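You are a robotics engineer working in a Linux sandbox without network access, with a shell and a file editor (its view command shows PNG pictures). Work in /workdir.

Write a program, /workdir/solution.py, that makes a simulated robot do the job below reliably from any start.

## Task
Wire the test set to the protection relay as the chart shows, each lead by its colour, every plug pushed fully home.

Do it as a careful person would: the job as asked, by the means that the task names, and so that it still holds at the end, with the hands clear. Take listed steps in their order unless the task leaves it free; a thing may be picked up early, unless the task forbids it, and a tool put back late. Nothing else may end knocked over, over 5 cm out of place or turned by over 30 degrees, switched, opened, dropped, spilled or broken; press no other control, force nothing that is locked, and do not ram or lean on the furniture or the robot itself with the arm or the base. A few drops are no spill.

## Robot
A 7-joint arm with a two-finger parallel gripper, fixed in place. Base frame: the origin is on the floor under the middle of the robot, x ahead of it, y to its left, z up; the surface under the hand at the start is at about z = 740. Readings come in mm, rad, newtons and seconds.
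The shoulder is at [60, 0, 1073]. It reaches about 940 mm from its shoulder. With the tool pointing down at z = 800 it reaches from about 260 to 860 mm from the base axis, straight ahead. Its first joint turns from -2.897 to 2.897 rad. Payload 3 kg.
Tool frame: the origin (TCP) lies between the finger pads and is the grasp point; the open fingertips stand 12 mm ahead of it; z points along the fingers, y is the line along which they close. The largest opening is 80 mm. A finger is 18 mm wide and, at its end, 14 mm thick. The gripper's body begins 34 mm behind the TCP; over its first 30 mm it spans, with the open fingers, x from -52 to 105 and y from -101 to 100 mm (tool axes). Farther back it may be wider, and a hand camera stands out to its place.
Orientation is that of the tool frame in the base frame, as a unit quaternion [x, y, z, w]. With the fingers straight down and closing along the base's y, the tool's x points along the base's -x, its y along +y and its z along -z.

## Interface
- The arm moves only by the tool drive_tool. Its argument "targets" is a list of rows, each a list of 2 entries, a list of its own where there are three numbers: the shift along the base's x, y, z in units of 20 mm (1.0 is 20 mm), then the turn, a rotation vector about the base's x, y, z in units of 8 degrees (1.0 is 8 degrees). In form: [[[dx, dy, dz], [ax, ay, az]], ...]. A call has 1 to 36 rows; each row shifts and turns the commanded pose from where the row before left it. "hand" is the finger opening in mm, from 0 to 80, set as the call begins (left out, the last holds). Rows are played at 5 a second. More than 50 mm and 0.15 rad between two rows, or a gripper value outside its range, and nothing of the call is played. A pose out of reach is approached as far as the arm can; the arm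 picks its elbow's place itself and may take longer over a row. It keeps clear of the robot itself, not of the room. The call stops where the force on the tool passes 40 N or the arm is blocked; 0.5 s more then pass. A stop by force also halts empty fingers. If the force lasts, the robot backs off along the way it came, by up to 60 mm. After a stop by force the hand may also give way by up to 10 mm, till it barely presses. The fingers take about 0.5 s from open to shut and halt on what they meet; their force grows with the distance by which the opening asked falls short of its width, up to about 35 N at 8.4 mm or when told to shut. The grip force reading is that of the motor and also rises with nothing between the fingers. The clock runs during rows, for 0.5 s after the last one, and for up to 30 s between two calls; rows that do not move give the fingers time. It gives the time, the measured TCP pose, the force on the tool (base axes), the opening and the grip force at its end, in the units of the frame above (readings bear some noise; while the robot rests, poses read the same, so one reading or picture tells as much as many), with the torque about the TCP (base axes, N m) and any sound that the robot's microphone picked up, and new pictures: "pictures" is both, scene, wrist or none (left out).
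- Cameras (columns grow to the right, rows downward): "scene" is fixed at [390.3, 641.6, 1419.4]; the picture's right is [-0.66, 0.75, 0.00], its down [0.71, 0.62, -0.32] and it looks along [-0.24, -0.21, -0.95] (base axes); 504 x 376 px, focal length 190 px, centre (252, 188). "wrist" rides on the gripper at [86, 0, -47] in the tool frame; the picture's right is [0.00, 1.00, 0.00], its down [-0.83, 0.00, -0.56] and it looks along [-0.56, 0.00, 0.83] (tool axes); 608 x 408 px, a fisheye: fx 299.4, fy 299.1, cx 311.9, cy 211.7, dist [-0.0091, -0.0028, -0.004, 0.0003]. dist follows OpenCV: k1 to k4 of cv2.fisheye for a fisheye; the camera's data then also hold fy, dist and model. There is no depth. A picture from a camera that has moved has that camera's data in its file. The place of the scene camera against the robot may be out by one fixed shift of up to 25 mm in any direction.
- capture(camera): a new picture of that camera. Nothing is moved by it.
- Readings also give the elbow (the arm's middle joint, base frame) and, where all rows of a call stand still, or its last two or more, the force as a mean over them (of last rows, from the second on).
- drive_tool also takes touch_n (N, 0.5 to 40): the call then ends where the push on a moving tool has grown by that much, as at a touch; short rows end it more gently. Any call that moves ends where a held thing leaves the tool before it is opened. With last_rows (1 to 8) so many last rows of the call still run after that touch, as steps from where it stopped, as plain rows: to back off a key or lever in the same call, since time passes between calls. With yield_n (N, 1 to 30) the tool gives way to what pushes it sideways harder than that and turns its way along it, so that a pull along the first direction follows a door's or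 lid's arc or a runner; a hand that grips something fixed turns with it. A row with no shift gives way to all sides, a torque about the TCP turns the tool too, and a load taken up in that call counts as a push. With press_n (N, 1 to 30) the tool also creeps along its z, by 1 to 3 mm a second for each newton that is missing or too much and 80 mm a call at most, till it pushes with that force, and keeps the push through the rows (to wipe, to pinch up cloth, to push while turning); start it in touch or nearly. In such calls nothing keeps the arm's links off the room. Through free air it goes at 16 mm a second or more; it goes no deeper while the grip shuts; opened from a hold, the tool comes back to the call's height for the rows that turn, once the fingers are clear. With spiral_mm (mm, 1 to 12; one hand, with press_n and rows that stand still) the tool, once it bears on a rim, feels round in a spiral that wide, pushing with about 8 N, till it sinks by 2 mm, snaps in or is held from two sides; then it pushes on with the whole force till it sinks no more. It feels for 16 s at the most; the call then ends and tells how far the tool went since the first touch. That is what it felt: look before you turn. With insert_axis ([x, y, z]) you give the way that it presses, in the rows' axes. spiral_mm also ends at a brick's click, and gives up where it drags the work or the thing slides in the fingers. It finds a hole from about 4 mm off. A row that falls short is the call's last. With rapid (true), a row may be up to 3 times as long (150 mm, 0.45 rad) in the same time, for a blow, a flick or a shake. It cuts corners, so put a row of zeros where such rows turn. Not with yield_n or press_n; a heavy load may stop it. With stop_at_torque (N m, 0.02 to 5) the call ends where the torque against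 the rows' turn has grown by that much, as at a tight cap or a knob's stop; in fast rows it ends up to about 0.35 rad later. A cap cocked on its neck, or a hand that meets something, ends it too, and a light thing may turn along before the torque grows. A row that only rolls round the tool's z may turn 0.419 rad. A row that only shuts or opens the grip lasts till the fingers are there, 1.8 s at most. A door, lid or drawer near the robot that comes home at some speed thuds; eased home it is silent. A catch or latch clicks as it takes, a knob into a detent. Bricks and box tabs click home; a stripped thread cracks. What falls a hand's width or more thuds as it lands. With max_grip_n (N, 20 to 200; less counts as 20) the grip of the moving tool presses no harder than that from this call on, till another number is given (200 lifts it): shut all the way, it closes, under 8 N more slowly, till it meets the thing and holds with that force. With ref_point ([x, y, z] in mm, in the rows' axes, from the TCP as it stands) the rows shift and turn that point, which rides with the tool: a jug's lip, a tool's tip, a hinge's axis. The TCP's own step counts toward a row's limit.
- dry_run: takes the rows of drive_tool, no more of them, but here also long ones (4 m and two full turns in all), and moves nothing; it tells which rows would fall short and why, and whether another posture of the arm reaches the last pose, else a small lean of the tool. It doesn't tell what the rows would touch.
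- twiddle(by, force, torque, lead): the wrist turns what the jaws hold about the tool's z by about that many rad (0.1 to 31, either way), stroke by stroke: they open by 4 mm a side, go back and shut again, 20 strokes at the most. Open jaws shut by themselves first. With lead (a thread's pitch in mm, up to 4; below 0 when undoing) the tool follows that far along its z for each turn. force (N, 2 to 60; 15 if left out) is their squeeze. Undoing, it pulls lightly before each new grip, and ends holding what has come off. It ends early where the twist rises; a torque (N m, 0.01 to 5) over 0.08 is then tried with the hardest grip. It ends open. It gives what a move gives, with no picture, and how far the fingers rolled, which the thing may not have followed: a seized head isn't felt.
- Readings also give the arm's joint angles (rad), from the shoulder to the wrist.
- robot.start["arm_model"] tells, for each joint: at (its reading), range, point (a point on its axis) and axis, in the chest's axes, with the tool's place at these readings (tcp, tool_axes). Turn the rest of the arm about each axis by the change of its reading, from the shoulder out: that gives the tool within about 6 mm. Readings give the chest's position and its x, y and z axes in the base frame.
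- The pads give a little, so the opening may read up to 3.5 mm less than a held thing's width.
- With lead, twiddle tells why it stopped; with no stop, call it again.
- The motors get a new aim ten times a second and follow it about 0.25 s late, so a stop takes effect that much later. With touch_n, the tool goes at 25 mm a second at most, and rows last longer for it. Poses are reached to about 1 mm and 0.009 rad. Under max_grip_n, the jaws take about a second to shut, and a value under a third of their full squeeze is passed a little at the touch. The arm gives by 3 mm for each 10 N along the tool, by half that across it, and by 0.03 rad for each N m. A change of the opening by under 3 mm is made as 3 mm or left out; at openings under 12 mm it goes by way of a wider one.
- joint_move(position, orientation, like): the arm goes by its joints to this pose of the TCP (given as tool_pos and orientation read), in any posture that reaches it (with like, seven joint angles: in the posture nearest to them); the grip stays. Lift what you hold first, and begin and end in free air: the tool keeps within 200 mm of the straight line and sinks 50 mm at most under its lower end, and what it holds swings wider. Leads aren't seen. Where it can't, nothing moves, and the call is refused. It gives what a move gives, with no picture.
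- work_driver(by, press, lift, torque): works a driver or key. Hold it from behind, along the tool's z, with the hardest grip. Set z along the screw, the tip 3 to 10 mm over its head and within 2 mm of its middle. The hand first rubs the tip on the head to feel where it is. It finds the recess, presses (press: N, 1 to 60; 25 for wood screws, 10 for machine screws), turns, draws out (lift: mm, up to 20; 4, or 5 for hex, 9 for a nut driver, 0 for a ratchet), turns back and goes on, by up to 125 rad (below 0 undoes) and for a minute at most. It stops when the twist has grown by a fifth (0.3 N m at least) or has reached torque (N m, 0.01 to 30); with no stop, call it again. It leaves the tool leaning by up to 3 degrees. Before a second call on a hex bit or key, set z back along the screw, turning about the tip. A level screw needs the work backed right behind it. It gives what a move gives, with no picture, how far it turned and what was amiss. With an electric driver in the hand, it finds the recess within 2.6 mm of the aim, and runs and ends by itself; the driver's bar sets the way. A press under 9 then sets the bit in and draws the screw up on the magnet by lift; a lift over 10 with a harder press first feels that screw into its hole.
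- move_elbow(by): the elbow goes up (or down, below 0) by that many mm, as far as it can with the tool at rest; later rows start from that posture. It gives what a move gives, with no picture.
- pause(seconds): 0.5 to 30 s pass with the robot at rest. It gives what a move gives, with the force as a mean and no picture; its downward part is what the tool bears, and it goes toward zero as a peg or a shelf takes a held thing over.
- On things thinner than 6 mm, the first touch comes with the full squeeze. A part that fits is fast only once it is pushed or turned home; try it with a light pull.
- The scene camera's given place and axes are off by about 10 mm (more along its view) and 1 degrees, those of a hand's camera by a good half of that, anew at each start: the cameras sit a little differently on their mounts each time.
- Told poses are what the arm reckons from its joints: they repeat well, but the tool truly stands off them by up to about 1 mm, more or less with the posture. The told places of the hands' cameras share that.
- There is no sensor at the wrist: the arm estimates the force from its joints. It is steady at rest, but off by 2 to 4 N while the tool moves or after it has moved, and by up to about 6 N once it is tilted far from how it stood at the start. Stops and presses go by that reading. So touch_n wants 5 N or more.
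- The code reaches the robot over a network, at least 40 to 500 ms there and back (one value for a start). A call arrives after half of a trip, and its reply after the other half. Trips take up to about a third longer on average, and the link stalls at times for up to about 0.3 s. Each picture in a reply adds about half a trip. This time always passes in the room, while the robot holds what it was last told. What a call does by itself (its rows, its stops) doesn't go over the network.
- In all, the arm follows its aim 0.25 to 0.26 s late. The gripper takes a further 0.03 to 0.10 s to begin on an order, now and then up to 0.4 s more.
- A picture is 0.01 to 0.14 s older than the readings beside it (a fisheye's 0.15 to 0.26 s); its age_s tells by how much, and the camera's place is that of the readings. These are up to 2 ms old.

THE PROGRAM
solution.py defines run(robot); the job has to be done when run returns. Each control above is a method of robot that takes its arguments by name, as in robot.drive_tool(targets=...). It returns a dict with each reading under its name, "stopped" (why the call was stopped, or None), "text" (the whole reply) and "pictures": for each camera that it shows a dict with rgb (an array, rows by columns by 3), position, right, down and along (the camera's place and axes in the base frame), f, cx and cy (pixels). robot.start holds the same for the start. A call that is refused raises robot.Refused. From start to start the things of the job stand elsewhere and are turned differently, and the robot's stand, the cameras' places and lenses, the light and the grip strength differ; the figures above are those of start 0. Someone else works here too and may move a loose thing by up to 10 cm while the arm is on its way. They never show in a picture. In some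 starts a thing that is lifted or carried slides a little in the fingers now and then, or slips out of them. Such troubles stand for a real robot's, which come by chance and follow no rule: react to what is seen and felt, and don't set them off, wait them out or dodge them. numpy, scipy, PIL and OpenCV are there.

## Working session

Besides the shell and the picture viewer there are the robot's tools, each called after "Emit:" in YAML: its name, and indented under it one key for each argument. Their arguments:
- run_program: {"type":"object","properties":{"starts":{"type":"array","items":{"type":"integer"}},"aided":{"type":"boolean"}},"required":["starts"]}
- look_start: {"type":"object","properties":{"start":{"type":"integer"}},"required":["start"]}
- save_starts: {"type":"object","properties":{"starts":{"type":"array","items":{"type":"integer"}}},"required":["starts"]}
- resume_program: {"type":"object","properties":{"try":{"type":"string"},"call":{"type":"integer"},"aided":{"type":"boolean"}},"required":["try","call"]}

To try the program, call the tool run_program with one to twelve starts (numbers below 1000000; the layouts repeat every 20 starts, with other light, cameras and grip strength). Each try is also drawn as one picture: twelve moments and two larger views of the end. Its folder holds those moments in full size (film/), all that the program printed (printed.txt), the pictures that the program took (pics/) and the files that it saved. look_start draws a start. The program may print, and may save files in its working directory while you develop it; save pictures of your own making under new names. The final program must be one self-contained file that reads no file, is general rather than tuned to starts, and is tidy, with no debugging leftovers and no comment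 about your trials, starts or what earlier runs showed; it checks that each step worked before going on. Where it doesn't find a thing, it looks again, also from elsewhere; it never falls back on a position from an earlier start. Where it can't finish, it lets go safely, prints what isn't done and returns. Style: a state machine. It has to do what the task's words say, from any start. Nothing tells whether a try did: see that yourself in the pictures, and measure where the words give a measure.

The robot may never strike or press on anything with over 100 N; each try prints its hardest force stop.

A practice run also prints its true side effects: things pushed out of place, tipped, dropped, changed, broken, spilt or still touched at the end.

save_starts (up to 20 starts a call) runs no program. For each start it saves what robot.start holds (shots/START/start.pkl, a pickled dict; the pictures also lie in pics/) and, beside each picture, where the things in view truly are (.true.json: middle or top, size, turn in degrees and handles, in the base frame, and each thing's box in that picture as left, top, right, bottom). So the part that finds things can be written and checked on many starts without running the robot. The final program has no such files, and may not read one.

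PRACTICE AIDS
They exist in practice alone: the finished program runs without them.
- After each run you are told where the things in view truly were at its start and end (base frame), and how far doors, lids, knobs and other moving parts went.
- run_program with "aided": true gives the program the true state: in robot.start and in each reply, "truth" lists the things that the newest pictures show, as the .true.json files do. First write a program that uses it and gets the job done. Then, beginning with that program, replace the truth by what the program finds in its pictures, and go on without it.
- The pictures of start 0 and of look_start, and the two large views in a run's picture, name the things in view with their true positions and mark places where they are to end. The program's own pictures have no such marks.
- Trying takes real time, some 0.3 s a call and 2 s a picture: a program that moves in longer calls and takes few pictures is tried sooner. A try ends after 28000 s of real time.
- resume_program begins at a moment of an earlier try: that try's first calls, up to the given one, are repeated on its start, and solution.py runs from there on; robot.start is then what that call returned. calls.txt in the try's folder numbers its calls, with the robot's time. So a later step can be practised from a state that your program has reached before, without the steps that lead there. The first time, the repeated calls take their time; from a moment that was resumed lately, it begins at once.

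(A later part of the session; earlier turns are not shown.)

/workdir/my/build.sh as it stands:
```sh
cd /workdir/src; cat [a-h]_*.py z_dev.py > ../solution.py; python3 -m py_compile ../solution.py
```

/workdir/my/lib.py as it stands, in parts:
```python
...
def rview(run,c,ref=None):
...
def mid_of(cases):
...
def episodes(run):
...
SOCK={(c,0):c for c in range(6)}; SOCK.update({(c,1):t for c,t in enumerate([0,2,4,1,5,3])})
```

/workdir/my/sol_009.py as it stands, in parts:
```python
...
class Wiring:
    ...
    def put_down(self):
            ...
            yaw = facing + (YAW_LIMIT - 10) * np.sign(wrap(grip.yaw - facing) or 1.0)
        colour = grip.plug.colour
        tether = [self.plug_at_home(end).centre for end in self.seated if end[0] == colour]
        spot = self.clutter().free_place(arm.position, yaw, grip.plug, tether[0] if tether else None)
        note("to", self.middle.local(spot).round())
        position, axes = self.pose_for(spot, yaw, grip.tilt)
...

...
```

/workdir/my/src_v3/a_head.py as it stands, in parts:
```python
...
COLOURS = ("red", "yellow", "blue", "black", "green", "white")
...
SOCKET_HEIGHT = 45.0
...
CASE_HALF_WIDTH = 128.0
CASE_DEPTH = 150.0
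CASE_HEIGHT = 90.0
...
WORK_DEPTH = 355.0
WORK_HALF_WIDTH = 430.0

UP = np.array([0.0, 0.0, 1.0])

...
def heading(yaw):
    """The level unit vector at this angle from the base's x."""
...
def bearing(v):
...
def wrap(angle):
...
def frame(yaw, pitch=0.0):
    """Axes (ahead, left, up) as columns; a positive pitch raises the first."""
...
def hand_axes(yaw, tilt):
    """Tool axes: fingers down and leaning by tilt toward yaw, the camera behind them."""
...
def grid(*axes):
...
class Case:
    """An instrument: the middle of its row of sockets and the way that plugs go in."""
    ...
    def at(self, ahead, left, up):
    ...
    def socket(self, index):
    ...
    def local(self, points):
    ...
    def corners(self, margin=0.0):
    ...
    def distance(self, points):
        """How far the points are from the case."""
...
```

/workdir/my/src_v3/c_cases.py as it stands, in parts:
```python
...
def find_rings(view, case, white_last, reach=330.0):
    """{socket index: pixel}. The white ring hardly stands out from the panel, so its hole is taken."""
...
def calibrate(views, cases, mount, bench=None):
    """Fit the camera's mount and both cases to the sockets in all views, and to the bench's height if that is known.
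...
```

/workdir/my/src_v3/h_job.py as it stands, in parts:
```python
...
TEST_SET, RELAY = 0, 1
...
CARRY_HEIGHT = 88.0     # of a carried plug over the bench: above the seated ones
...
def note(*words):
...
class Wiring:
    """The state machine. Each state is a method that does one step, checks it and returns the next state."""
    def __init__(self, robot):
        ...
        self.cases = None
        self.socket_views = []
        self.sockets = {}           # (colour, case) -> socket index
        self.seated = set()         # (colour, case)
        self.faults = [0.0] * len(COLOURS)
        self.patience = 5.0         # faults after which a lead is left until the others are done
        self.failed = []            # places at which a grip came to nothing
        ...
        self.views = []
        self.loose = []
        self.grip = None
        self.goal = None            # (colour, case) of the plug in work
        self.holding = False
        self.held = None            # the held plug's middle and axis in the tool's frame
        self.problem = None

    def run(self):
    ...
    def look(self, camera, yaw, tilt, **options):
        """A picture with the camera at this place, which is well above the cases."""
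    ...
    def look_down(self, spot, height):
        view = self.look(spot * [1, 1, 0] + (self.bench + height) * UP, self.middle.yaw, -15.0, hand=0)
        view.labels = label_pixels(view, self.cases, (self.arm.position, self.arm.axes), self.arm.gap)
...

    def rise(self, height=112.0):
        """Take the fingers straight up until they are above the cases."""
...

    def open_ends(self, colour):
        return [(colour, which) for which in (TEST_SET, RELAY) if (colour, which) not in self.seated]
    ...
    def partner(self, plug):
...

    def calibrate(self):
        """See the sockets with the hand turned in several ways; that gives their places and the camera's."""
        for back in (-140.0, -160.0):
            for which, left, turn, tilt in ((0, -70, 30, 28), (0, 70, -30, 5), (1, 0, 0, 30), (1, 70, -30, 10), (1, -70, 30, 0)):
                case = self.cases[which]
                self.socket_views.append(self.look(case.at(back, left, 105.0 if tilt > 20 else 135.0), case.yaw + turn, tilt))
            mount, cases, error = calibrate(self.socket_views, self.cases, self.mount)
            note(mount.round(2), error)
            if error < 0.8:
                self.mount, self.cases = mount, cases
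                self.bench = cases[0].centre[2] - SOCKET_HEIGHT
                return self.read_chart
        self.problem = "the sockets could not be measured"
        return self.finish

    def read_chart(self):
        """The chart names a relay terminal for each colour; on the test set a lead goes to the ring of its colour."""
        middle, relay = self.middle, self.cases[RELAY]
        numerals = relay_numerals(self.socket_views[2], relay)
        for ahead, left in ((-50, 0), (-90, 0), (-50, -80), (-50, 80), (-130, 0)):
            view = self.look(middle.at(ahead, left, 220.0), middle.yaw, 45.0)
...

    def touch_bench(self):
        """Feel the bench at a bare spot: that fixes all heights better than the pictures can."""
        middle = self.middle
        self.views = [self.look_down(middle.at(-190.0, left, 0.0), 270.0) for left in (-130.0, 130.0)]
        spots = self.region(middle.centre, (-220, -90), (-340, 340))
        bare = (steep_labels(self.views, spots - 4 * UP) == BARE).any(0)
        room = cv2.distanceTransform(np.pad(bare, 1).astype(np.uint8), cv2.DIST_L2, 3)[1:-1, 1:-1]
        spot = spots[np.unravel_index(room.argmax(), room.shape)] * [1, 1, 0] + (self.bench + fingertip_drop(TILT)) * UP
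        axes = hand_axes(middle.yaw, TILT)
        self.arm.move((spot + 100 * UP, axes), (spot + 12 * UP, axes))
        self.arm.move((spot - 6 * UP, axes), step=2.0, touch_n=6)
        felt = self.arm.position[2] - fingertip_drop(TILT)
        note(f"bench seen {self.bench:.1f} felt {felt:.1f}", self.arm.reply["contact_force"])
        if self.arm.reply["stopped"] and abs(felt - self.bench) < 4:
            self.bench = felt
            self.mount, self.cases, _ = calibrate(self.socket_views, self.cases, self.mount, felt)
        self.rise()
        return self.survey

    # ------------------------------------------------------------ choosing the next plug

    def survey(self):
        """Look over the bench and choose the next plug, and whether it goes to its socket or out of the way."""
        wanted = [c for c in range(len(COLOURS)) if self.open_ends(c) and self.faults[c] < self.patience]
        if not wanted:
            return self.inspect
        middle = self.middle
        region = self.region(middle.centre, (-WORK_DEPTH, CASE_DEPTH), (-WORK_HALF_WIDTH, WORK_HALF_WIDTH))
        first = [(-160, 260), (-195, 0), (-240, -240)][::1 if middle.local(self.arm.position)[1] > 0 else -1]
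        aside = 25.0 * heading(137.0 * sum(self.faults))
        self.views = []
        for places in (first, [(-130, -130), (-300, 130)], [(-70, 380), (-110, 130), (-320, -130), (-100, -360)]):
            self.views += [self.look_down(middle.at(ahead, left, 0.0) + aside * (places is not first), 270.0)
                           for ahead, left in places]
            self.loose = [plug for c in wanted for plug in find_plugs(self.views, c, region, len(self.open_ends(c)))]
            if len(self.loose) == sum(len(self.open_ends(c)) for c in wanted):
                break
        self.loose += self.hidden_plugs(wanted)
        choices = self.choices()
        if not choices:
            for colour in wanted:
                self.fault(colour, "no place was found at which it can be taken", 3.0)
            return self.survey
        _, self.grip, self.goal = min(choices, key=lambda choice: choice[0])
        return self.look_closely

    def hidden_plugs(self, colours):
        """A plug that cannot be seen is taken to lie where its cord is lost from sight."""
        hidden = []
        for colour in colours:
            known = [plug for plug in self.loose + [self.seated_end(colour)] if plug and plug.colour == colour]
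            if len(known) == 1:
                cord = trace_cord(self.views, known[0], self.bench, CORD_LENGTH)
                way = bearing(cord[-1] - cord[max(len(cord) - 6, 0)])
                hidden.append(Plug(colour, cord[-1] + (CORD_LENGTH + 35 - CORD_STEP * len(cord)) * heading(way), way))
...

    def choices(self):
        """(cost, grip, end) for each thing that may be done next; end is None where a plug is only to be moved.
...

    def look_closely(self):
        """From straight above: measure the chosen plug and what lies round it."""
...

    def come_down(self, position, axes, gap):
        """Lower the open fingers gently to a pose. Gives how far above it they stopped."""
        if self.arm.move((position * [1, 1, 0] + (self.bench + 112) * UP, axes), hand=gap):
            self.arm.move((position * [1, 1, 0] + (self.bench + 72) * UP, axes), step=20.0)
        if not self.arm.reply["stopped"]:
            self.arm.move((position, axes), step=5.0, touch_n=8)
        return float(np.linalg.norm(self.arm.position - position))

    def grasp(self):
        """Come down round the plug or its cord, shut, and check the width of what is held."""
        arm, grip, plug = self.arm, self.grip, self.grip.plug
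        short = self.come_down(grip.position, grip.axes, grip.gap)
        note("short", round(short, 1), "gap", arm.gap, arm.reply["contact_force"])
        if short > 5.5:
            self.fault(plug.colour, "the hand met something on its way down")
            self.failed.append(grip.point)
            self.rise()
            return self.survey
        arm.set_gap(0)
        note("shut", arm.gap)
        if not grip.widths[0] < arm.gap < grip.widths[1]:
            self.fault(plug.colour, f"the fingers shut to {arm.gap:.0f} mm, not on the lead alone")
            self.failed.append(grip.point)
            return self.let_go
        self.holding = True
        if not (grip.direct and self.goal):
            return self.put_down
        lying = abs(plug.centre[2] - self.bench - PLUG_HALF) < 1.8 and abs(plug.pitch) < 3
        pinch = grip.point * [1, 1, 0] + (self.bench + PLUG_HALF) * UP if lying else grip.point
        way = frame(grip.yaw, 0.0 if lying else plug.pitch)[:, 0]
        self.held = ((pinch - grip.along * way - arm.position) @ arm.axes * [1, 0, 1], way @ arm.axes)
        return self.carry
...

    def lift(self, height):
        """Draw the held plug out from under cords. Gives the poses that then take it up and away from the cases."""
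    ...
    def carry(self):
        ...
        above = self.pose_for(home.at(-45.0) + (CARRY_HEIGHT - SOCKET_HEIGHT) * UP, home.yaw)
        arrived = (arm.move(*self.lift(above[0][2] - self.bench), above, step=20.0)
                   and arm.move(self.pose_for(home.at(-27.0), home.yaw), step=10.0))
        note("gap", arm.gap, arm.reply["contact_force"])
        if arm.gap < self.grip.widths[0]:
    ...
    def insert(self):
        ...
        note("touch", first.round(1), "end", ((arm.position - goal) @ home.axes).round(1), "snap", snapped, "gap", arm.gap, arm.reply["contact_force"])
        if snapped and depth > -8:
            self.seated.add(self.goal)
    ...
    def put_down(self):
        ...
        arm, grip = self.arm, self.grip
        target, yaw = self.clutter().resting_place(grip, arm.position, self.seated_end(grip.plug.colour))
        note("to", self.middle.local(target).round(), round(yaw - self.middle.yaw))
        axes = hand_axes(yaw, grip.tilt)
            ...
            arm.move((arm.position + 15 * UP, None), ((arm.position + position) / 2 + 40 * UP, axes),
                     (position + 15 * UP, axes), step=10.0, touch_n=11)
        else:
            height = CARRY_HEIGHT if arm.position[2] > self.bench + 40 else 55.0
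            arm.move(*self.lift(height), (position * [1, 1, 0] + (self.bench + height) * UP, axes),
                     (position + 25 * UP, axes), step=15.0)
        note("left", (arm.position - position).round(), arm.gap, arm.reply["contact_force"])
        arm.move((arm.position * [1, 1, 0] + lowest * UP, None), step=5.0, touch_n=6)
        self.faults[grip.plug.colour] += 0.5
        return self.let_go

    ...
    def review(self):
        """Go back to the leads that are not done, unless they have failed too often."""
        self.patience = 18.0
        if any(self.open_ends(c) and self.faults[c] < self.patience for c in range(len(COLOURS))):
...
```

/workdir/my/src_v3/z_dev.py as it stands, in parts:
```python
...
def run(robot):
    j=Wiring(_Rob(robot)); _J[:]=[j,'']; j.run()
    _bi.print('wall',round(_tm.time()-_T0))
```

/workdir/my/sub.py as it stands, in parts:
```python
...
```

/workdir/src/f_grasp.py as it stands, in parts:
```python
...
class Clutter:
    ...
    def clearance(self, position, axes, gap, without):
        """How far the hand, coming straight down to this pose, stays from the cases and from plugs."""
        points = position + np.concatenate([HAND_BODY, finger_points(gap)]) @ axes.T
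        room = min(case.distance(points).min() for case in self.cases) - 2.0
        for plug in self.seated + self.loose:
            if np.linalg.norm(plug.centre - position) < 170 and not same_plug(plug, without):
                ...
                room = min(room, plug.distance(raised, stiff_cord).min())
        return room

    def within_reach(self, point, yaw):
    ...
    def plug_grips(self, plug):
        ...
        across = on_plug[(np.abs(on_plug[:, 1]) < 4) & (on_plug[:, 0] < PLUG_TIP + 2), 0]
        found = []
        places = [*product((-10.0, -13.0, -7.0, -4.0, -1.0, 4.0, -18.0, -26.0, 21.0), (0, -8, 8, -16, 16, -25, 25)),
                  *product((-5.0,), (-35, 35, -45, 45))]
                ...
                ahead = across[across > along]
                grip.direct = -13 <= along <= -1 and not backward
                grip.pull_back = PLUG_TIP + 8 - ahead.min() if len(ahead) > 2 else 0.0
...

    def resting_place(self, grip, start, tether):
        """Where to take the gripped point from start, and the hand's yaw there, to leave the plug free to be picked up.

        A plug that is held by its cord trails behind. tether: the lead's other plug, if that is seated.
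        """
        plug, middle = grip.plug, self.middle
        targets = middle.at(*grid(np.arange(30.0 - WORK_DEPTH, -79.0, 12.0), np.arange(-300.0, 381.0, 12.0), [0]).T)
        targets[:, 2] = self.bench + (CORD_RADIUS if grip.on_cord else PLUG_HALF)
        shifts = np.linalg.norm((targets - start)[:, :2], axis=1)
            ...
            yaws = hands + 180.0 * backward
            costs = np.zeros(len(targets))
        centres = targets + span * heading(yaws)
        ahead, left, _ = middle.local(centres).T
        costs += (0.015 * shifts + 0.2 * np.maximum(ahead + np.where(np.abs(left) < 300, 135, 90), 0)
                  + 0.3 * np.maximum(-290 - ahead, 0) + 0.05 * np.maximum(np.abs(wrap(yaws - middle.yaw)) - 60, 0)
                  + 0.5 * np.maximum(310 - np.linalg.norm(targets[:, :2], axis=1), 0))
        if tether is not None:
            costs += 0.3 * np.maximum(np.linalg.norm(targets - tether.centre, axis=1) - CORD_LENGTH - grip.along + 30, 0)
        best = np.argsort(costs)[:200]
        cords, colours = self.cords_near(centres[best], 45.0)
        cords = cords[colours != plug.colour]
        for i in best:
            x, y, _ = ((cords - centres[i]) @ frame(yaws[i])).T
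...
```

View /workdir/my/t.png

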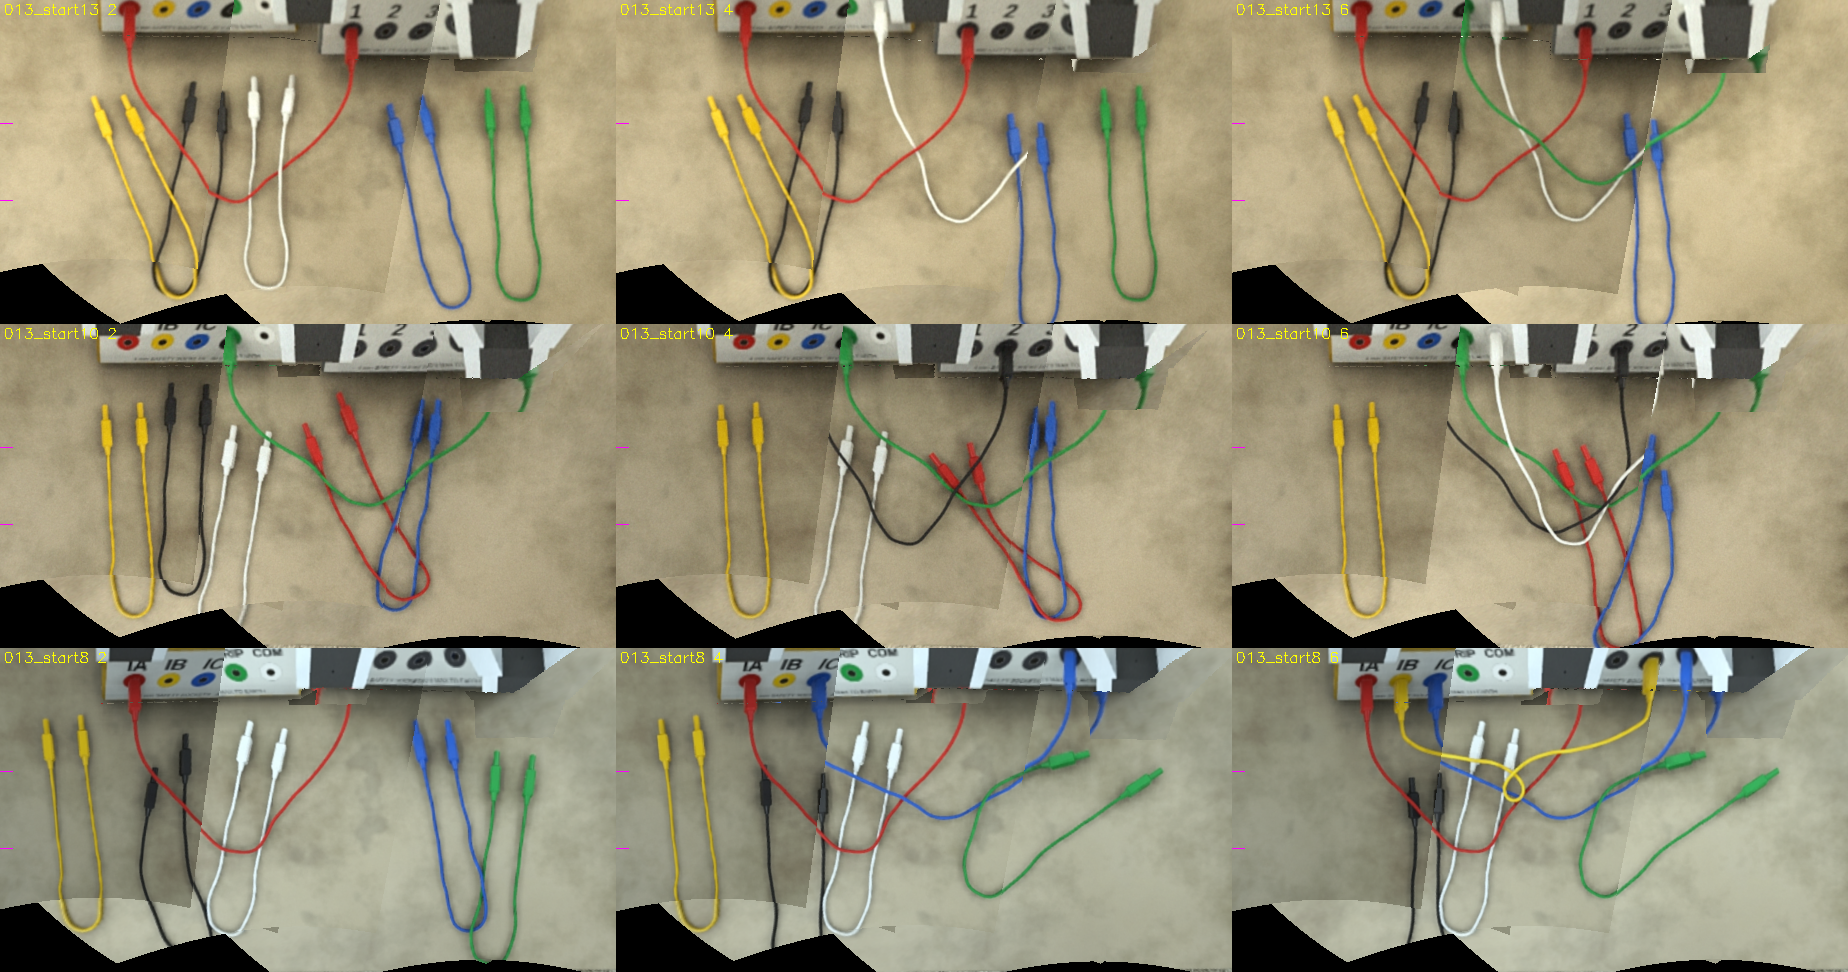

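```bash
cd /workdir; cat > /tmp/e1.py <<'EOF'
import sys; sys.path.insert(0,'/workdir/my')
from sub import sub
sub('/workdir/src/a_head.py',
('''WORK_HALF_WIDTH = 430.0
''','''WORK_HALF_WIDTH = 430.0
RACK_CORNER = (-135.0, -415.0)      # (ahead, left) of the spare leads' rack, which the hand stays out of
'''))
open('/workdir/src/c_cases.py','a').write('''

def has_moved(views, case, free, white_last):
    """Whether the free sockets are not seen where they were."""
    offsets = [np.linalg.norm(pixel - view.project(case.socket(i))) * np.linalg.norm(case.socket(i) - view.position) / view.focal[0]
               for view in views for i, pixel in find_rings(view, case, white_last, reach=420.0).items() if i in free]
    return not offsets or np.median(offsets) > 2.2


def top_picture(view, case, margin, step):
    """The front half of a case's top, with this margin round it, as if seen from straight above."""
    half = CASE_HALF_WIDTH - 2 + margin
    ahead, left = np.meshgrid(np.arange(3 - margin, 84 + margin, step), np.arange(-half, half, step), indexing="ij")
    return view.sample(cv2.GaussianBlur(view.rgb, (0, 0), 0.7 * step), case.at(ahead, left, CASE_HEIGHT - SOCKET_HEIGHT))


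def find_again(view, case, first_view, first_case):
    """The case near this place whose top looks as it did in the first view; None if there is none."""
    for step, margin, turns in ((3.0, 129.0, np.linspace(-36, 36, 25)), (1.0, 8.0, np.linspace(-3, 3, 13)),
                                (0.5, 2.0, np.linspace(-0.5, 0.5, 11))):
        pattern, found = top_picture(first_view, first_case, 0.0, step), []
        for turn in turns:
            turned = Case(case.centre, case.yaw + turn)
            scores = cv2.matchTemplate(top_picture(view, turned, margin, step), pattern, cv2.TM_CCOEFF_NORMED)
            ahead, left = step * np.array(np.unravel_index(scores.argmax(), scores.shape)) - margin
            found.append((scores.max(), Case(turned.at(ahead, left, 0.0), turned.yaw)))
        score, case = max(found, key=lambda fit: fit[0])
    note("top", round(float(score), 2))
    return case if score > 0.45 else None
''')
sub('/workdir/src/f_grasp.py',
('''        room = min(case.distance(points).min() for case in self.cases) - 2.0
''','''        off_rack = (self.middle.local(points)[:, :2] - RACK_CORNER).max(1).min()
        room = min(off_rack, *(case.distance(points).min() - 2.0 for case in self.cases))
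'''),
('stays from the cases and from plugs."""','stays from the cases, the rack and the plugs."""'),
('''        found = []
        places = [*product''','''        flat = plug.centre[2] < self.bench + PLUG_HALF + 6.5 and abs(plug.pitch) < 9
        found = []
        places = [*product'''),
('grip.direct = -13 <= along <= -1 and not backward','grip.direct = flat and -13 <= along <= -1 and not backward'),
('''    def resting_place(self, grip, start, tether):
        """Where to take the gripped point from start, and the hand's yaw there, to leave the plug free to be picked up.

        A plug that is held by its cord trails behind. tether: the lead's other plug, if that is seated.
        """
        plug, middle = grip.plug, self.middle
        targets = middle.at(*grid(np.arange(30.0 - WORK_DEPTH, -79.0, 12.0), np.arange(-300.0, 381.0, 12.0), [0]).T)
''','''    def resting_place(self, grip, start, partner, wired, coming):
        """Where to take the gripped point from start, and the hand's yaw there, to leave the plug free to be picked up.

        A plug that is held by its cord trails behind. partner: the lead's other plug, if that is known.
        wired, coming: the drapes of the leads that are wired, and of those that will be before this one.
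        """
        plug, middle = grip.plug, self.middle
        targets = resting_spots(middle, 12.0, -84.0, 30.0 - WORK_DEPTH)
'''),
('''            costs = np.zeros(len(targets))
        centres = targets + span * heading(yaws)
        ahead, left, _ = middle.local(centres).T
        costs += (0.015 * shifts + 0.2 * np.maximum(ahead + np.where(np.abs(left) < 300, 135, 90), 0)
                  + 0.3 * np.maximum(-290 - ahead, 0) + 0.05 * np.maximum(np.abs(wrap(yaws - middle.yaw)) - 60, 0)
                  + 0.5 * np.maximum(310 - np.linalg.norm(targets[:, :2], axis=1), 0))
        if tether is not None:
            costs += 0.3 * np.maximum(np.linalg.norm(targets - tether.centre, axis=1) - CORD_LENGTH - grip.along + 30, 0)
        best = np.argsort(costs)[:200]
        cords, colours = self.cords_near(centres[best], 45.0)
        cords = cords[colours != plug.colour]
''','''            costs = 0.1 * np.maximum(-230 - middle.local(targets)[:, 0], 0)
            costs += 6.0 * sum(drape.encloses(grip.point) & ~drape.encloses(targets) for drape in wired)
        centres = targets + span * heading(yaws)
        ahead, left, _ = middle.local(centres).T
        costs += (0.015 * shifts + 0.2 * np.maximum(ahead + np.where(np.abs(left) < 330, 120, 90), 0)
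                  + 0.3 * np.maximum(-290 - ahead, 0) + 0.05 * np.maximum(np.abs(wrap(yaws - middle.yaw)) - 60, 0)
                  + 0.5 * np.maximum(310 - np.linalg.norm(targets[:, :2], axis=1), 0)
                  + 1.5 * sum(drape.hindrance(centres - 8.0 * heading(yaws)) for drape in wired + coming))
        if any(same_plug(other, partner) for other in self.seated):
            costs += 0.3 * np.maximum(np.linalg.norm(targets - partner.centre, axis=1) - CORD_LENGTH - grip.along + 30, 0)
        best = np.argsort(costs)[:300]
        cords, colours = self.cords_near(centres[best], 45.0)
        cords = cords[colours != plug.colour]
        if partner is not None:
            cords = np.concatenate([cords] + 5 * [trace_cord(self.views, partner, self.bench, 100.0)])
'''))
EOF
python3 /tmp/e1.py
cat > /tmp/e2.py <<'EOF'
import sys,re; sys.path.insert(0,'/workdir/my')
from sub import sub
p='/workdir/src/h_job.py'
s=open(p).read()
def cut(a,b,new):
    global s
    i=s.index(a); j=s.index(b,i); s=s[:i]+new+s[j:]
cut('    def calibrate(self):','    def read_chart(self):','''    def calibrate(self):
        """See the sockets with the hand turned in several ways; that gives their places and the camera's."""
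        self.calibrations += 1
        self.socket_views = []
        for which, left, turn, tilt in ((0, -70, 30, 28), (0, 70, -30, 5), (1, 0, 0, 30), (1, 70, -30, 10), (1, -70, 30, 0)):
            camera = self.cases[which].at(-130.0 - 10 * self.calibrations, left, 105.0 if tilt > 20 else 135.0)
            self.socket_views.append(self.look(camera, self.cases[which].yaw + turn, tilt))
        mount, cases, error = calibrate(self.socket_views, self.cases, self.mount)
        note(mount.round(2), error)
        if error < 0.8:
            self.mount, self.cases = mount, cases
            self.bench = cases[0].centre[2] - SOCKET_HEIGHT
            self.tops = [(self.look_at_top(case), case) for case in cases]
            return self.read_chart
        if self.calibrations < 4:
            return self.search
        self.problem = "the sockets could not be measured"
        return self.finish

''')
cut('    def touch_bench(self):','    # ------------------------------------------------------------ choosing the next','''    def touch_bench(self):
        """Feel the bench at a bare spot: that fixes all heights better than the pictures can."""
        middle = self.middle
        self.arm.set_gap(0)
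        self.views = [self.look_down(middle.at(-190.0, left, 0.0), 270.0) for left in (-130.0, 130.0)]
        spots = self.region(middle.centre, (-220, -110), (-310, 340))
        bare = (steep_labels(self.views, spots - 4 * UP) == BARE).any(0)
        room = cv2.distanceTransform(np.pad(bare, 1).astype(np.uint8), cv2.DIST_L2, 3)[1:-1, 1:-1]
        spot = spots[np.unravel_index(room.argmax(), room.shape)] * [1, 1, 0] + (self.bench + fingertip_drop(TILT)) * UP
        axes = hand_axes(middle.yaw, TILT)
        if self.come_down(spot + 12 * UP, axes, 0.0) < 4:
            self.arm.move((spot - 6 * UP, axes), step=2.0, touch_n=6)
        felt = self.arm.position[2] - fingertip_drop(TILT)
        note(f"bench seen {self.bench:.1f} felt {felt:.1f}", self.arm.reply["contact_force"])
        if self.arm.reply["stopped"] and abs(felt - self.bench) < 4:
            self.bench = felt
            tops = [view for view, _ in self.tops]
            self.mount, self.cases, _ = calibrate(self.socket_views + tops + self.views, self.cases, self.mount, felt)
            self.tops = list(zip(tops, self.cases))
        self.rise()
        return self.survey

    def relocate(self):
        """Find both cases again by the look of their tops: they are not fixed to the bench."""
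        self.cases = list(self.cases)
        for which, top in enumerate(self.tops):
            for _ in range(3):
                before = self.cases[which]
                self.cases[which] = find_again(self.look_at_top(before), before, *top) or before
                note(which, top[1].local(self.cases[which].centre).round(1), round(self.cases[which].yaw - top[1].yaw, 1))
                if np.abs(self.cases[which].corners() - before.corners()).max() < 6:
                    break
        self.located = True
        return self.survey

''')
cut('    def survey(self):','    def hidden_plugs(','''    def survey(self):
        """Look over the bench for the loose plugs, and check that the cases stand where they did."""
        wanted = [c for c in range(len(COLOURS)) if self.open_ends(c) and self.faults[c] < self.patience]
        if not wanted:
            return self.inspect if self.located else self.relocate
        middle = self.middle
        region = self.region(middle.centre, (-WORK_DEPTH, CASE_DEPTH), (-WORK_HALF_WIDTH, WORK_HALF_WIDTH))
        first = [(-160, 260), (-195, 0), (-240, -240)][::1 if middle.local(self.arm.position)[1] > 0 else -1]
        aside = 25.0 * heading(137.0 * sum(self.faults))
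        self.views = []
        for places in (first, [(-130, -130), (-300, 130)], [(-70, 380), (-110, 130), (-320, -130), (-100, -360)]):
            self.views += [self.look_down(middle.at(ahead, left, 0.0) + aside * (places is not first), 270.0)
                           for ahead, left in places]
            if places is first and not self.located and self.cases_moved():
                return self.relocate
            self.loose = [plug for c in wanted for plug in find_plugs(self.views, c, region, len(self.open_ends(c)))]
            if len(self.loose) == sum(len(self.open_ends(c)) for c in wanted):
                break
        self.loose += self.hidden_plugs(wanted)
        if self.loose:
            return self.choose
        for colour in wanted:
            self.fault(colour, "it is not to be seen", 3.0)
        return self.survey

    def cases_moved(self):
        for which, case in enumerate(self.cases):
            free = [index for end, index in self.sockets.items() if end[1] == which and end not in self.seated]
            if free and has_moved(self.views, case, free, which == TEST_SET):
                return True
        return False

''')
cut('    def choices(self):','    def look_closely(','''    def choose(self):
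        """Take up the next lead of the best order, but first move the plugs that it would come to lie over."""
        clutter, drapes, wired = self.clutter(), self.drapes(), self.wired_drapes()
        points = np.array([plug.at(-8.0) for plug in self.loose])
        move_costs = (np.array([self.move_cost(plug) for plug in self.loose])
                      + 2.0 * (sum(drape.hindrance(points) for drape in wired) > 1.0))
        begun = [colour for colour in range(len(COLOURS)) if len(self.open_ends(colour)) == 1]
        self.order, to_move = plan_order(self.loose, drapes, wired, move_costs, self.covered_leads(), begun)
        colour = self.order[0]
        note(" ".join(f"{COLOURS[p.colour]}{'*' * any(p is q for q in to_move)}({self.middle.local(p.centre)[0]:.0f},{self.middle.local(p.centre)[1]:.0f},{wrap(p.yaw - self.middle.yaw):.0f},{p.match:.2f})" for p in self.loose), [COLOURS[c] for c in self.order])
        choices = [(grip.cost, grip, None) for plug in to_move if drapes[colour].hindrance(plug.at([-8.0]))[0] > 0.3
                   for grip in clutter.grips(plug, self.partner(plug))[:1]] or self.lead_choices(colour, clutter)
        if not choices:
            self.fault(colour, "no place was found at which it can be taken", 3.0)
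            return self.survey
        _, self.grip, self.goal = min(choices, key=lambda choice: choice[0])
        return self.look_closely

    def move_cost(self, plug):
        """What it costs to move a plug out of the way: more each time, so that the moving comes to an end."""
        return 1.0 + 1.5 * max(self.moves[plug.colour] - 2, 0) + self.faults[plug.colour] + 100 * (plug.match == 0)

    def lead_choices(self, colour, clutter):
        """(cost, grip, end) for each way to go on with a lead; end is None where a plug is only to be moved."""
        grips = [grip for plug in self.loose if plug.colour == colour for grip in clutter.grips(plug, self.partner(plug))[:1]]
        choices = []
        for grip, end in product(grips, self.open_ends(colour)):
            second = next((other for other in grips if other is not grip), None)
            if second is None:
                choices.append((grip.cost + 0.006 * np.linalg.norm(grip.point - self.plug_at_home(end).centre), grip, end))
                continue
            anyhow, for_nearness = second_trouble(grip.plug, self.plug_at_home(end), second.plug)
            choices.append((grip.cost + anyhow + for_nearness, grip, end))
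            if self.middle.local(second.plug.centre)[0] > -105:
                choices.append((grip.cost + anyhow + 0.3 + self.move_cost(second.plug), second, None))
        return choices

    def covered_leads(self):
        """covered[a, b]: lead b lies on lead a, and nearer to a's plugs than a lies on b, if it does."""
        first = np.full((len(COLOURS), len(COLOURS)), np.inf)
        for plug in self.loose:
            if plug.match > 0:
                cord = trace_cord(self.views, plug, self.bench, 220.0)
                for upper, along in covers(self.views, plug.colour, cord).items():
                    first[plug.colour, upper] = min(first[plug.colour, upper], along)
        return first < first.T

''')
cut('    def come_down(','    def grasp(','''    def come_down(self, position, axes, gap):
        """Lower the open fingers gently to a pose. Gives how far above it they stopped."""
        self.arm.move((position * [1, 1, 0] + (self.bench + 112) * UP, axes), hand=gap)
        if not self.arm.reply["stopped"]:
            self.arm.move((position, axes), step=5.0, touch_n=8)
        return float(np.linalg.norm(self.arm.position - position))

    def withdraw(self):
        """Leave upward and toward the cases, where a cord that clings to the fingers slackens and falls off."""
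        arm, middle = self.arm, self.middle
        self.located = False
        for _ in range(4):
            ahead, left, up = middle.local(arm.position)
            arm.move((middle.at(ahead, left, max(up, 55.0)), None), (middle.at(max(ahead, -60.0), left, 180.0), None),
                     step=15.0, touch_n=10)
            if not arm.reply["stopped"]:
                return
            pull = np.array(arm.reply["contact_force"], float)
            note("hooked", (pull @ middle.axes).round(1), middle.local(arm.position).round())
            slack = arm.position + 30 * pull / max(np.linalg.norm(pull), 1.0)
            slack[2] = max(slack[2], min(arm.position[2], self.bench + 112))
            arm.move((slack, hand_axes(bearing(arm.axes[:, 1]) - 90, 30.0) if slack[2] > self.bench + 100 else None),
                     step=5.0, touch_n=15, hand=min(arm.gap + 10, 80.0))

''')
open(p,'w').write(s)
sub(p,
('''        self.socket_views = []
        self.sockets = {} ''','''        self.calibrations = 0
        self.socket_views = []
        self.tops = []              # for each case a view of its top and its place at that time
        self.located = False        # the cases were measured, and nothing has been touched since
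        self.sockets = {} '''),
('''        self.patience = 5.0 ''','''        self.moves = [0] * len(COLOURS)
        self.patience = 8.0 '''),
('''        self.loose = []
        self.grip = None''','''        self.loose = []
        self.order = []             # in which the loose leads are to be wired
        self.grip = None'''),
('''self.middle.yaw, -15.0, hand=0)''','''self.middle.yaw, -15.0)'''),
('''    def rise(self, height=112.0):''','''    def look_at_top(self, case):
        return self.look(case.at(-70.0, 0.0, 245.0), case.yaw, -15.0)

    def rise(self, height=112.0):'''),
('''    def open_ends(self, colour):''','''    def drapes(self):
        return [Drape([self.plug_at_home((colour, which)) for which in (TEST_SET, RELAY)], self.middle)
                for colour in range(len(COLOURS))]

    def wired_drapes(self):
        return [drape for colour, drape in enumerate(self.drapes()) if not self.open_ends(colour)]

    def open_ends(self, colour):'''),
('''            self.failed.append(grip.point)
            self.rise()
            return self.survey''','''            self.failed.append(grip.point)
            self.withdraw()
            return self.survey'''),
('''        lying = abs(plug.centre[2] - self.bench - PLUG_HALF) < 1.8 and abs(plug.pitch) < 3
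        pinch = grip.point * [1, 1, 0] + (self.bench + PLUG_HALF) * UP if lying else grip.point
        way = frame(grip.yaw, 0.0 if lying else plug.pitch)[:, 0]
''','''        # Heights are seen less well than places, so a plug that seems barely raised is taken to lie flat.
        trust = 0.0 if plug.centre[2] < self.bench + PLUG_HALF + 1.8 and abs(plug.pitch) < 3 else 0.7
        pinch = grip.point - (1 - trust) * (grip.point[2] - self.bench - PLUG_HALF) * UP
        way = frame(grip.yaw, trust * plug.pitch)[:, 0]
'''),
('''    def lift(self, height):''','''    def allowed_pull(self):
        """How hard the held lead may be pulled (N): gently at first, harder once it has been caught."""
        return min(11.0 + 3.0 * self.faults[self.grip.plug.colour], 22.0)

    def lift(self, height):'''),
('''        arrived = (arm.move(*self.lift(above[0][2] - self.bench), above, step=20.0)
                   and arm.move(self.pose_for(home.at(-27.0), home.yaw), step=10.0))
''','''        arrived = (arm.move(*self.lift(above[0][2] - self.bench), above, step=20.0, touch_n=self.allowed_pull())
                   and arm.move(self.pose_for(home.at(-27.0), home.yaw), step=5.0, touch_n=12))
'''),
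('if snapped and depth > -8:','if snapped and depth > -13:'),
('''        target, yaw = self.clutter().resting_place(grip, arm.position, self.seated_end(grip.plug.colour))
''','''        colour = grip.plug.colour
        coming = [self.drapes()[other] for other in self.order[:self.order.index(colour)]]
        target, yaw = self.clutter().resting_place(grip, arm.position, self.partner(grip.plug), self.wired_drapes(), coming)
'''),
('(position + 15 * UP, axes), step=10.0, touch_n=11)','(position + 15 * UP, axes), step=10.0, touch_n=self.allowed_pull())'),
('''            height = CARRY_HEIGHT if arm.position[2] > self.bench + 40 else 55.0
''','''            short_hop = arm.position[2] < self.bench + 40 and np.linalg.norm(position - arm.position) < 100
            height = 55.0 if short_hop else CARRY_HEIGHT
'''),
('(position + 25 * UP, axes), step=15.0)','(position + 25 * UP, axes), step=15.0, touch_n=self.allowed_pull())'),
('''        self.faults[grip.plug.colour] += 0.5
''','''        self.moves[colour] += 1
        self.faults[colour] += 0.5 * (self.moves[colour] > 3)
'''),
('''        self.holding = False
        self.rise()
        return self.survey''','''        self.holding = False
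        self.withdraw()
        return self.survey'''),
('self.patience = 18.0','self.patience = 20.0'),
)
sub('/workdir/src/z_dev.py',
('''            return r
        return g''','''            if r.get('t',0)>2400 or (r.get('stopped') and np.linalg.norm(r['contact_force'])>60): raise SystemExit('dev abort')
            return r
        return g'''),
("j.run()\n","\n    try: j.run()\n    except SystemExit as e: _bi.print(e)\n"),
)
EOF
python3 /tmp/e2.py; sed -i "s/_J\[:\]=\[j,''\]; $/_J[:]=[j,'']/" src/z_dev.py; tail -8 src/z_dev.py; sh my/build.sh; python3 -m pyflakes solution.py 2>&1 | head
```

```text
def note(*w):
    if len(w)==1 and hasattr(Wiring,str(w[0])): _J[1]=w[0]
    _n0(*w)
def run(robot):
    j=Wiring(_Rob(robot)); _J[:]=[j,'']
    try: j.run()
    except SystemExit as e: _bi.print(e)
    _bi.print('wall',round(_tm.time()-_T0))
python3.13: No module named pyflakes
```

```bash
cd /workdir/my; cat > t27.py <<'EOF'
from lib import *
def note(*w): print('   ',*w)
for run in sys.argv[2:]:
  for ep in episodes(run)[:int(sys.argv[1])]:
    vs=[rview(run,c) for c in ep[:3]]; m=mid_of(vs[0].cases); d=vs[0].d
    class R: start={}
    j=Wiring(R); j.cases=vs[0].cases; j.bench=vs[0].bench; j.views=vs; j.sockets=SOCK; j.seated=set(d['seated'])
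    t=time.time()
    region=j.region(m.centre,(-355,150),(-430,430)); j.loose=[p for c in range(6) if j.open_ends(c) for p in find_plugs(vs,c,region,len(j.open_ends(c)))]
    t1=time.time()
    print(run,ep[0],'moved',j.cases_moved()); s=j.choose(); t2=time.time()
    g=j.grip; print('  ->',s.__name__,COLOURS[g.plug.colour],m.local(g.plug.centre).round(),j.goal,round(g.cost,1))
    coming=[j.drapes()[o] for o in j.order[:j.order.index(g.plug.colour)]]
    tg,y=j.clutter().resting_place(g,g.position,j.partner(g.plug),j.wired_drapes(),coming)
    print('  rest',m.local(tg).round(),round(y-m.yaw),f'{t1-t:.1f} {t2-t1:.1f} {time.time()-t2:.1f}')
EOF
python3 t27.py 1 013_start{3,5,6,7,8,9,10,11,12,13,14,15}
```

```text
013_start3 20 moved False
  -> look_closely red [-138.    2.  -40.] None 0.2
  rest [-216.  108.  -39.] 0 1.8 1.8 0.3
013_start5 13 moved False
  -> look_closely red [-98. -36. -41.] None 0.1
  rest [-180.  192.  -39.] 0 1.8 1.7 0.4
013_start6 17 moved False
  -> look_closely red [-147.  -34.  -40.] None 0.2
  rest [-204.   84.  -39.] 0 1.8 1.6 0.4
013_start7 14 moved False
  -> look_closely red [-113.  -54.  -38.] None 0.1
  rest [-156.  -72.  -39.] 0 2.0 1.8 0.4
013_start8 14 moved False
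  -> look_closely blue [ -68. -187.  -40.] None 0.2
  rest [-132. -192.  -39.] 0 1.8 1.8 0.4
013_start9 13 moved False
  -> look_closely red [-92. -69. -40.] None 0.2
  rest [-204. -120.  -39.] 0 1.8 1.6 0.4
013_start10 14 moved False
  -> look_closely black [-52. 135. -39.] None 0.1
  rest [-132.  144.  -39.] 0 1.8 2.2 0.3
013_start11 14 moved False
  -> look_closely blue [-114. -160.  -39.] None 0.2
  rest [-168. -156.  -39.] 0 2.0 1.7 0.4
013_start12 13 moved False
  -> look_closely blue [ -95. -143.  -39.] None 0.3
  rest [-144. -156.  -39.] 0 2.0 1.5 0.4
013_start13 13 moved False
  -> look_closely white [-77.  24. -38.] None 0.1
  rest [-204.   36.  -39.] 0 1.8 1.6 0.4
013_start14 13 moved False
  -> look_closely green [ -88. -243.  -39.] None 0.3
  rest [-132. -240.  -39.] 0 1.9 1.9 0.4
013_start15 14 moved False
  -> look_closely blue [ -52. -139.  -39.] None 0.2
  rest [-204. -144.  -39.] 0 1.8 1.9 0.4
```

```bash
cd /workdir/my; python3 - <<'EOF'
from sub import sub
sub('/workdir/src/f_grasp.py',
('''        if any(same_plug(other, partner) for other in self.seated):''','''        for other in self.loose:
            side = middle.local(other.centre)[1]
            costs += 1.2 * (other.colour != plug.colour) * ((left - side) * (middle.local(plug.centre)[1] - side) < 0)
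        if any(same_plug(other, partner) for other in self.seated):'''))
sub('t27.py',("def note(*w): print('   ',*w)","import lib; lib.note=lambda *w: print('   ',*w)"))
EOF
python3 t27.py 1 013_start{3,5,6,7,8,9,10,11,12,13,14,15}
```

```text
013_start3 20 moved False
    red*(-143,-43,-6,0.92) red*(-138,2,-6,0.91) yellow(-26,359,6,0.87) yellow(-21,314,6,0.87) blue*(-74,-186,-3,0.94) blue*(-72,-141,-3,0.93) black(-54,214,-2,0.84) black(-56,169,-2,0.83) green(-98,-235,-14,0.93) green(-109,-278,-14,0.90) white(-94,105,5,0.87) white(-90,60,5,0.85) ['white', 'black', 'blue', 'yellow', 'red', 'green']
  -> look_closely red [-138.    2.  -40.] None 0.2
  rest [-228.   60.  -39.] 0 1.8 1.8 0.3
013_start5 13 moved False
    red*(-97,-81,2,0.93) red*(-98,-36,1,0.93) yellow(-71,278,-8,0.90) yellow(-77,234,-8,0.87) blue*(-117,-181,5,0.95) blue*(-155,-137,-9,0.93) black(-101,122,-1,0.84) black(-107,167,8,0.82) green(-142,-216,-11,0.94) green(-153,-264,-13,0.93) white(-115,22,-9,0.91) white(-99,63,-5,0.89) ['white', 'black', 'yellow', 'red', 'green', 'blue']
  -> look_closely red [-98. -36. -41.] None 0.1
  rest [-240.  -24.  -39.] 0 1.8 1.7 0.4
013_start6 17 moved False
    red(-141,-73,-9,0.94) red*(-147,-34,-6,0.94) yellow(-58,279,-6,0.87) yellow(-63,234,-7,0.87) blue*(-158,-110,12,0.94) blue(-124,-157,4,0.93) black(-111,101,1,0.84) black(-112,145,1,0.83) green(-130,-260,-26,0.93) green(-112,-219,-26,0.93) white(-74,8,6,0.88) white(-71,53,4,0.86) ['white', 'black', 'yellow', 'red', 'blue', 'green']
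  -> look_closely red [-147.  -34.  -40.] None 0.2
  rest [-252.  -96.  -39.] 0 1.9 1.7 0.4
013_start7 14 moved False
    red*(-113,-54,1,0.93) red*(-113,-9,2,0.93) yellow(-82,314,-6,0.86) yellow(-88,268,-6,0.85) blue(-113,-173,-4,0.94) blue*(-111,-128,-4,0.94) black*(-85,130,39,0.85) black(-96,161,29,0.84) green(-148,-275,16,0.94) green(-160,-232,16,0.94) white(-64,74,8,0.90) white(-63,32,9,0.87) ['white', 'black', 'yellow', 'red', 'blue', 'green']
  -> look_closely red [-113.  -54.  -38.] None 0.1
  rest [-156.  -72.  -39.] 0 2.0 1.8 0.4
013_start8 14 moved False
    red*(-128,-21,18,0.94) red*(-114,-64,18,0.94) yellow(-62,293,6,0.88) yellow(-66,338,6,0.87) blue*(-67,-145,11,0.94) blue*(-68,-187,10,0.92) black(-81,161,-2,0.90) black(-80,206,-2,0.89) green(-113,-287,-7,0.94) green(-109,-243,-4,0.92) white(-80,38,-12,0.92) white(-70,81,-12,0.87) ['white', 'black', 'blue', 'yellow', 'red', 'green']
  -> look_closely blue [ -68. -187.  -40.] None 0.2
  rest [-132. -192.  -39.] 0 1.8 1.8 0.3
013_start9 13 moved False
    red*(-92,-69,-11,0.93) red*(-95,-25,-13,0.91) yellow(8,303,32,0.87) yellow(-18,341,30,0.84) blue(-138,-149,31,0.93) blue(-117,-187,25,0.93) black(-101,114,-34,0.79) black(-80,151,-37,0.76) green(-115,-262,-2,0.94) green(-113,-303,-4,0.91) white(-81,25,3,0.86) white(-72,69,3,0.85) ['white', 'black', 'yellow', 'red', 'blue', 'green']
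  -> look_closely red [-92. -69. -40.] None 0.2
  rest [-204. -120.  -39.] 0 1.9 1.7 0.4
013_start10 14 moved False
    red*(-101,-6,20,0.95) red*(-62,-51,21,0.93) yellow(-76,217,4,0.86) yellow(-79,262,4,0.85) blue*(-74,-165,-6,0.92) blue*(-72,-143,-11,0.91) black*(-52,135,-2,0.86) black(-50,180,-2,0.84) green(-136,-260,25,0.94) green(-155,-219,25,0.94) white(-114,57,-10,0.90) white(-106,101,-10,0.88) ['white', 'black', 'yellow', 'blue', 'red', 'green']
  -> look_closely black [-52. 135. -39.] None 0.1
  rest [-132.  144.  -39.] 0 1.9 2.3 0.3
013_start11 14 moved False
    red*(-150,-41,32,0.93) red(-137,-76,27,0.92) yellow(-87,238,13,0.85) yellow(-96,282,13,0.82) blue*(-114,-160,6,0.92) blue(-123,-200,5,0.92) black(-111,145,8,0.83) black(-118,189,8,0.81) green*(-69,-255,-13,0.90) green(-64,-301,-13,0.86) white(-85,66,15,0.87) white(-73,23,16,0.87) ['white', 'black', 'yellow', 'red', 'green', 'blue']
  -> look_closely blue [-114. -160.  -39.] None 0.2
  rest [-168. -156.  -39.] 0 2.1 1.8 0.3
013_start12 13 moved False
    red(-112,-81,1,0.95) red(-118,-39,1,0.94) yellow(-107,247,33,0.88) yellow(-136,284,33,0.84) blue*(-95,-143,14,0.94) blue(-84,-186,14,0.93) black*(-101,145,-10,0.86) black*(-90,188,-13,0.86) green(-94,-270,31,0.94) green(-71,-308,31,0.92) white(-66,5,7,0.90) white(-69,49,13,0.89) ['white', 'red', 'blue', 'yellow', 'black', 'green']
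  -> look_closely blue [ -95. -143.  -39.] None 0.3
  rest [-144. -156.  -39.] 0 2.0 1.5 0.3
013_start13 13 moved False
    red(-104,-17,-12,0.93) red(-101,-55,-12,0.92) yellow(-98,267,21,0.88) yellow(-95,227,25,0.87) blue*(-109,-112,14,0.93) blue*(-98,-155,14,0.93) black(-93,111,-1,0.81) black(-80,155,-9,0.79) green*(-91,-236,5,0.90) green(-87,-281,5,0.87) white(-76,69,0,0.85) white*(-77,24,0,0.85) ['red', 'white', 'black', 'green', 'blue', 'yellow']
  -> look_closely white [-77.  24. -38.] None 0.1
  rest [-204.   36.  -39.] 0 1.8 1.6 0.3
013_start14 13 moved False
    red(-155,-58,-16,0.93) red*(-143,-15,-16,0.93) yellow(-109,202,-0,0.86) yellow(-109,247,-0,0.86) blue(-118,-171,-17,0.95) blue*(-105,-128,-17,0.94) black(-111,122,-2,0.91) black(-110,167,-1,0.86) green*(-88,-243,-15,0.93) green(-99,-287,-15,0.91) white(-65,46,6,0.91) white(-60,2,7,0.91) ['white', 'black', 'yellow', 'red', 'blue', 'green']
  -> look_closely green [ -88. -243.  -39.] None 0.3
  rest [-132. -240.  -39.] 0 1.9 1.9 0.3
013_start15 14 moved False
    red*(-99,-90,5,0.94) red*(-98,-46,12,0.93) yellow(-65,265,8,0.85) yellow(-57,222,4,0.84) blue*(-53,-184,-4,0.94) blue*(-52,-139,-3,0.94) black*(-82,132,-10,0.86) black*(-75,171,-5,0.84) green(-65,-264,-21,0.93) green(-81,-307,-21,0.92) white(-121,42,1,0.91) white(-122,87,1,0.88) ['green', 'white', 'yellow', 'black', 'red', 'blue']
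  -> look_closely blue [ -52. -139.  -39.] None 0.2
  rest [-204. -144.  -39.] 0 1.8 1.9 0.3
```

```bash
cd /workdir; sh my/build.sh
```

```text
(no output)
```

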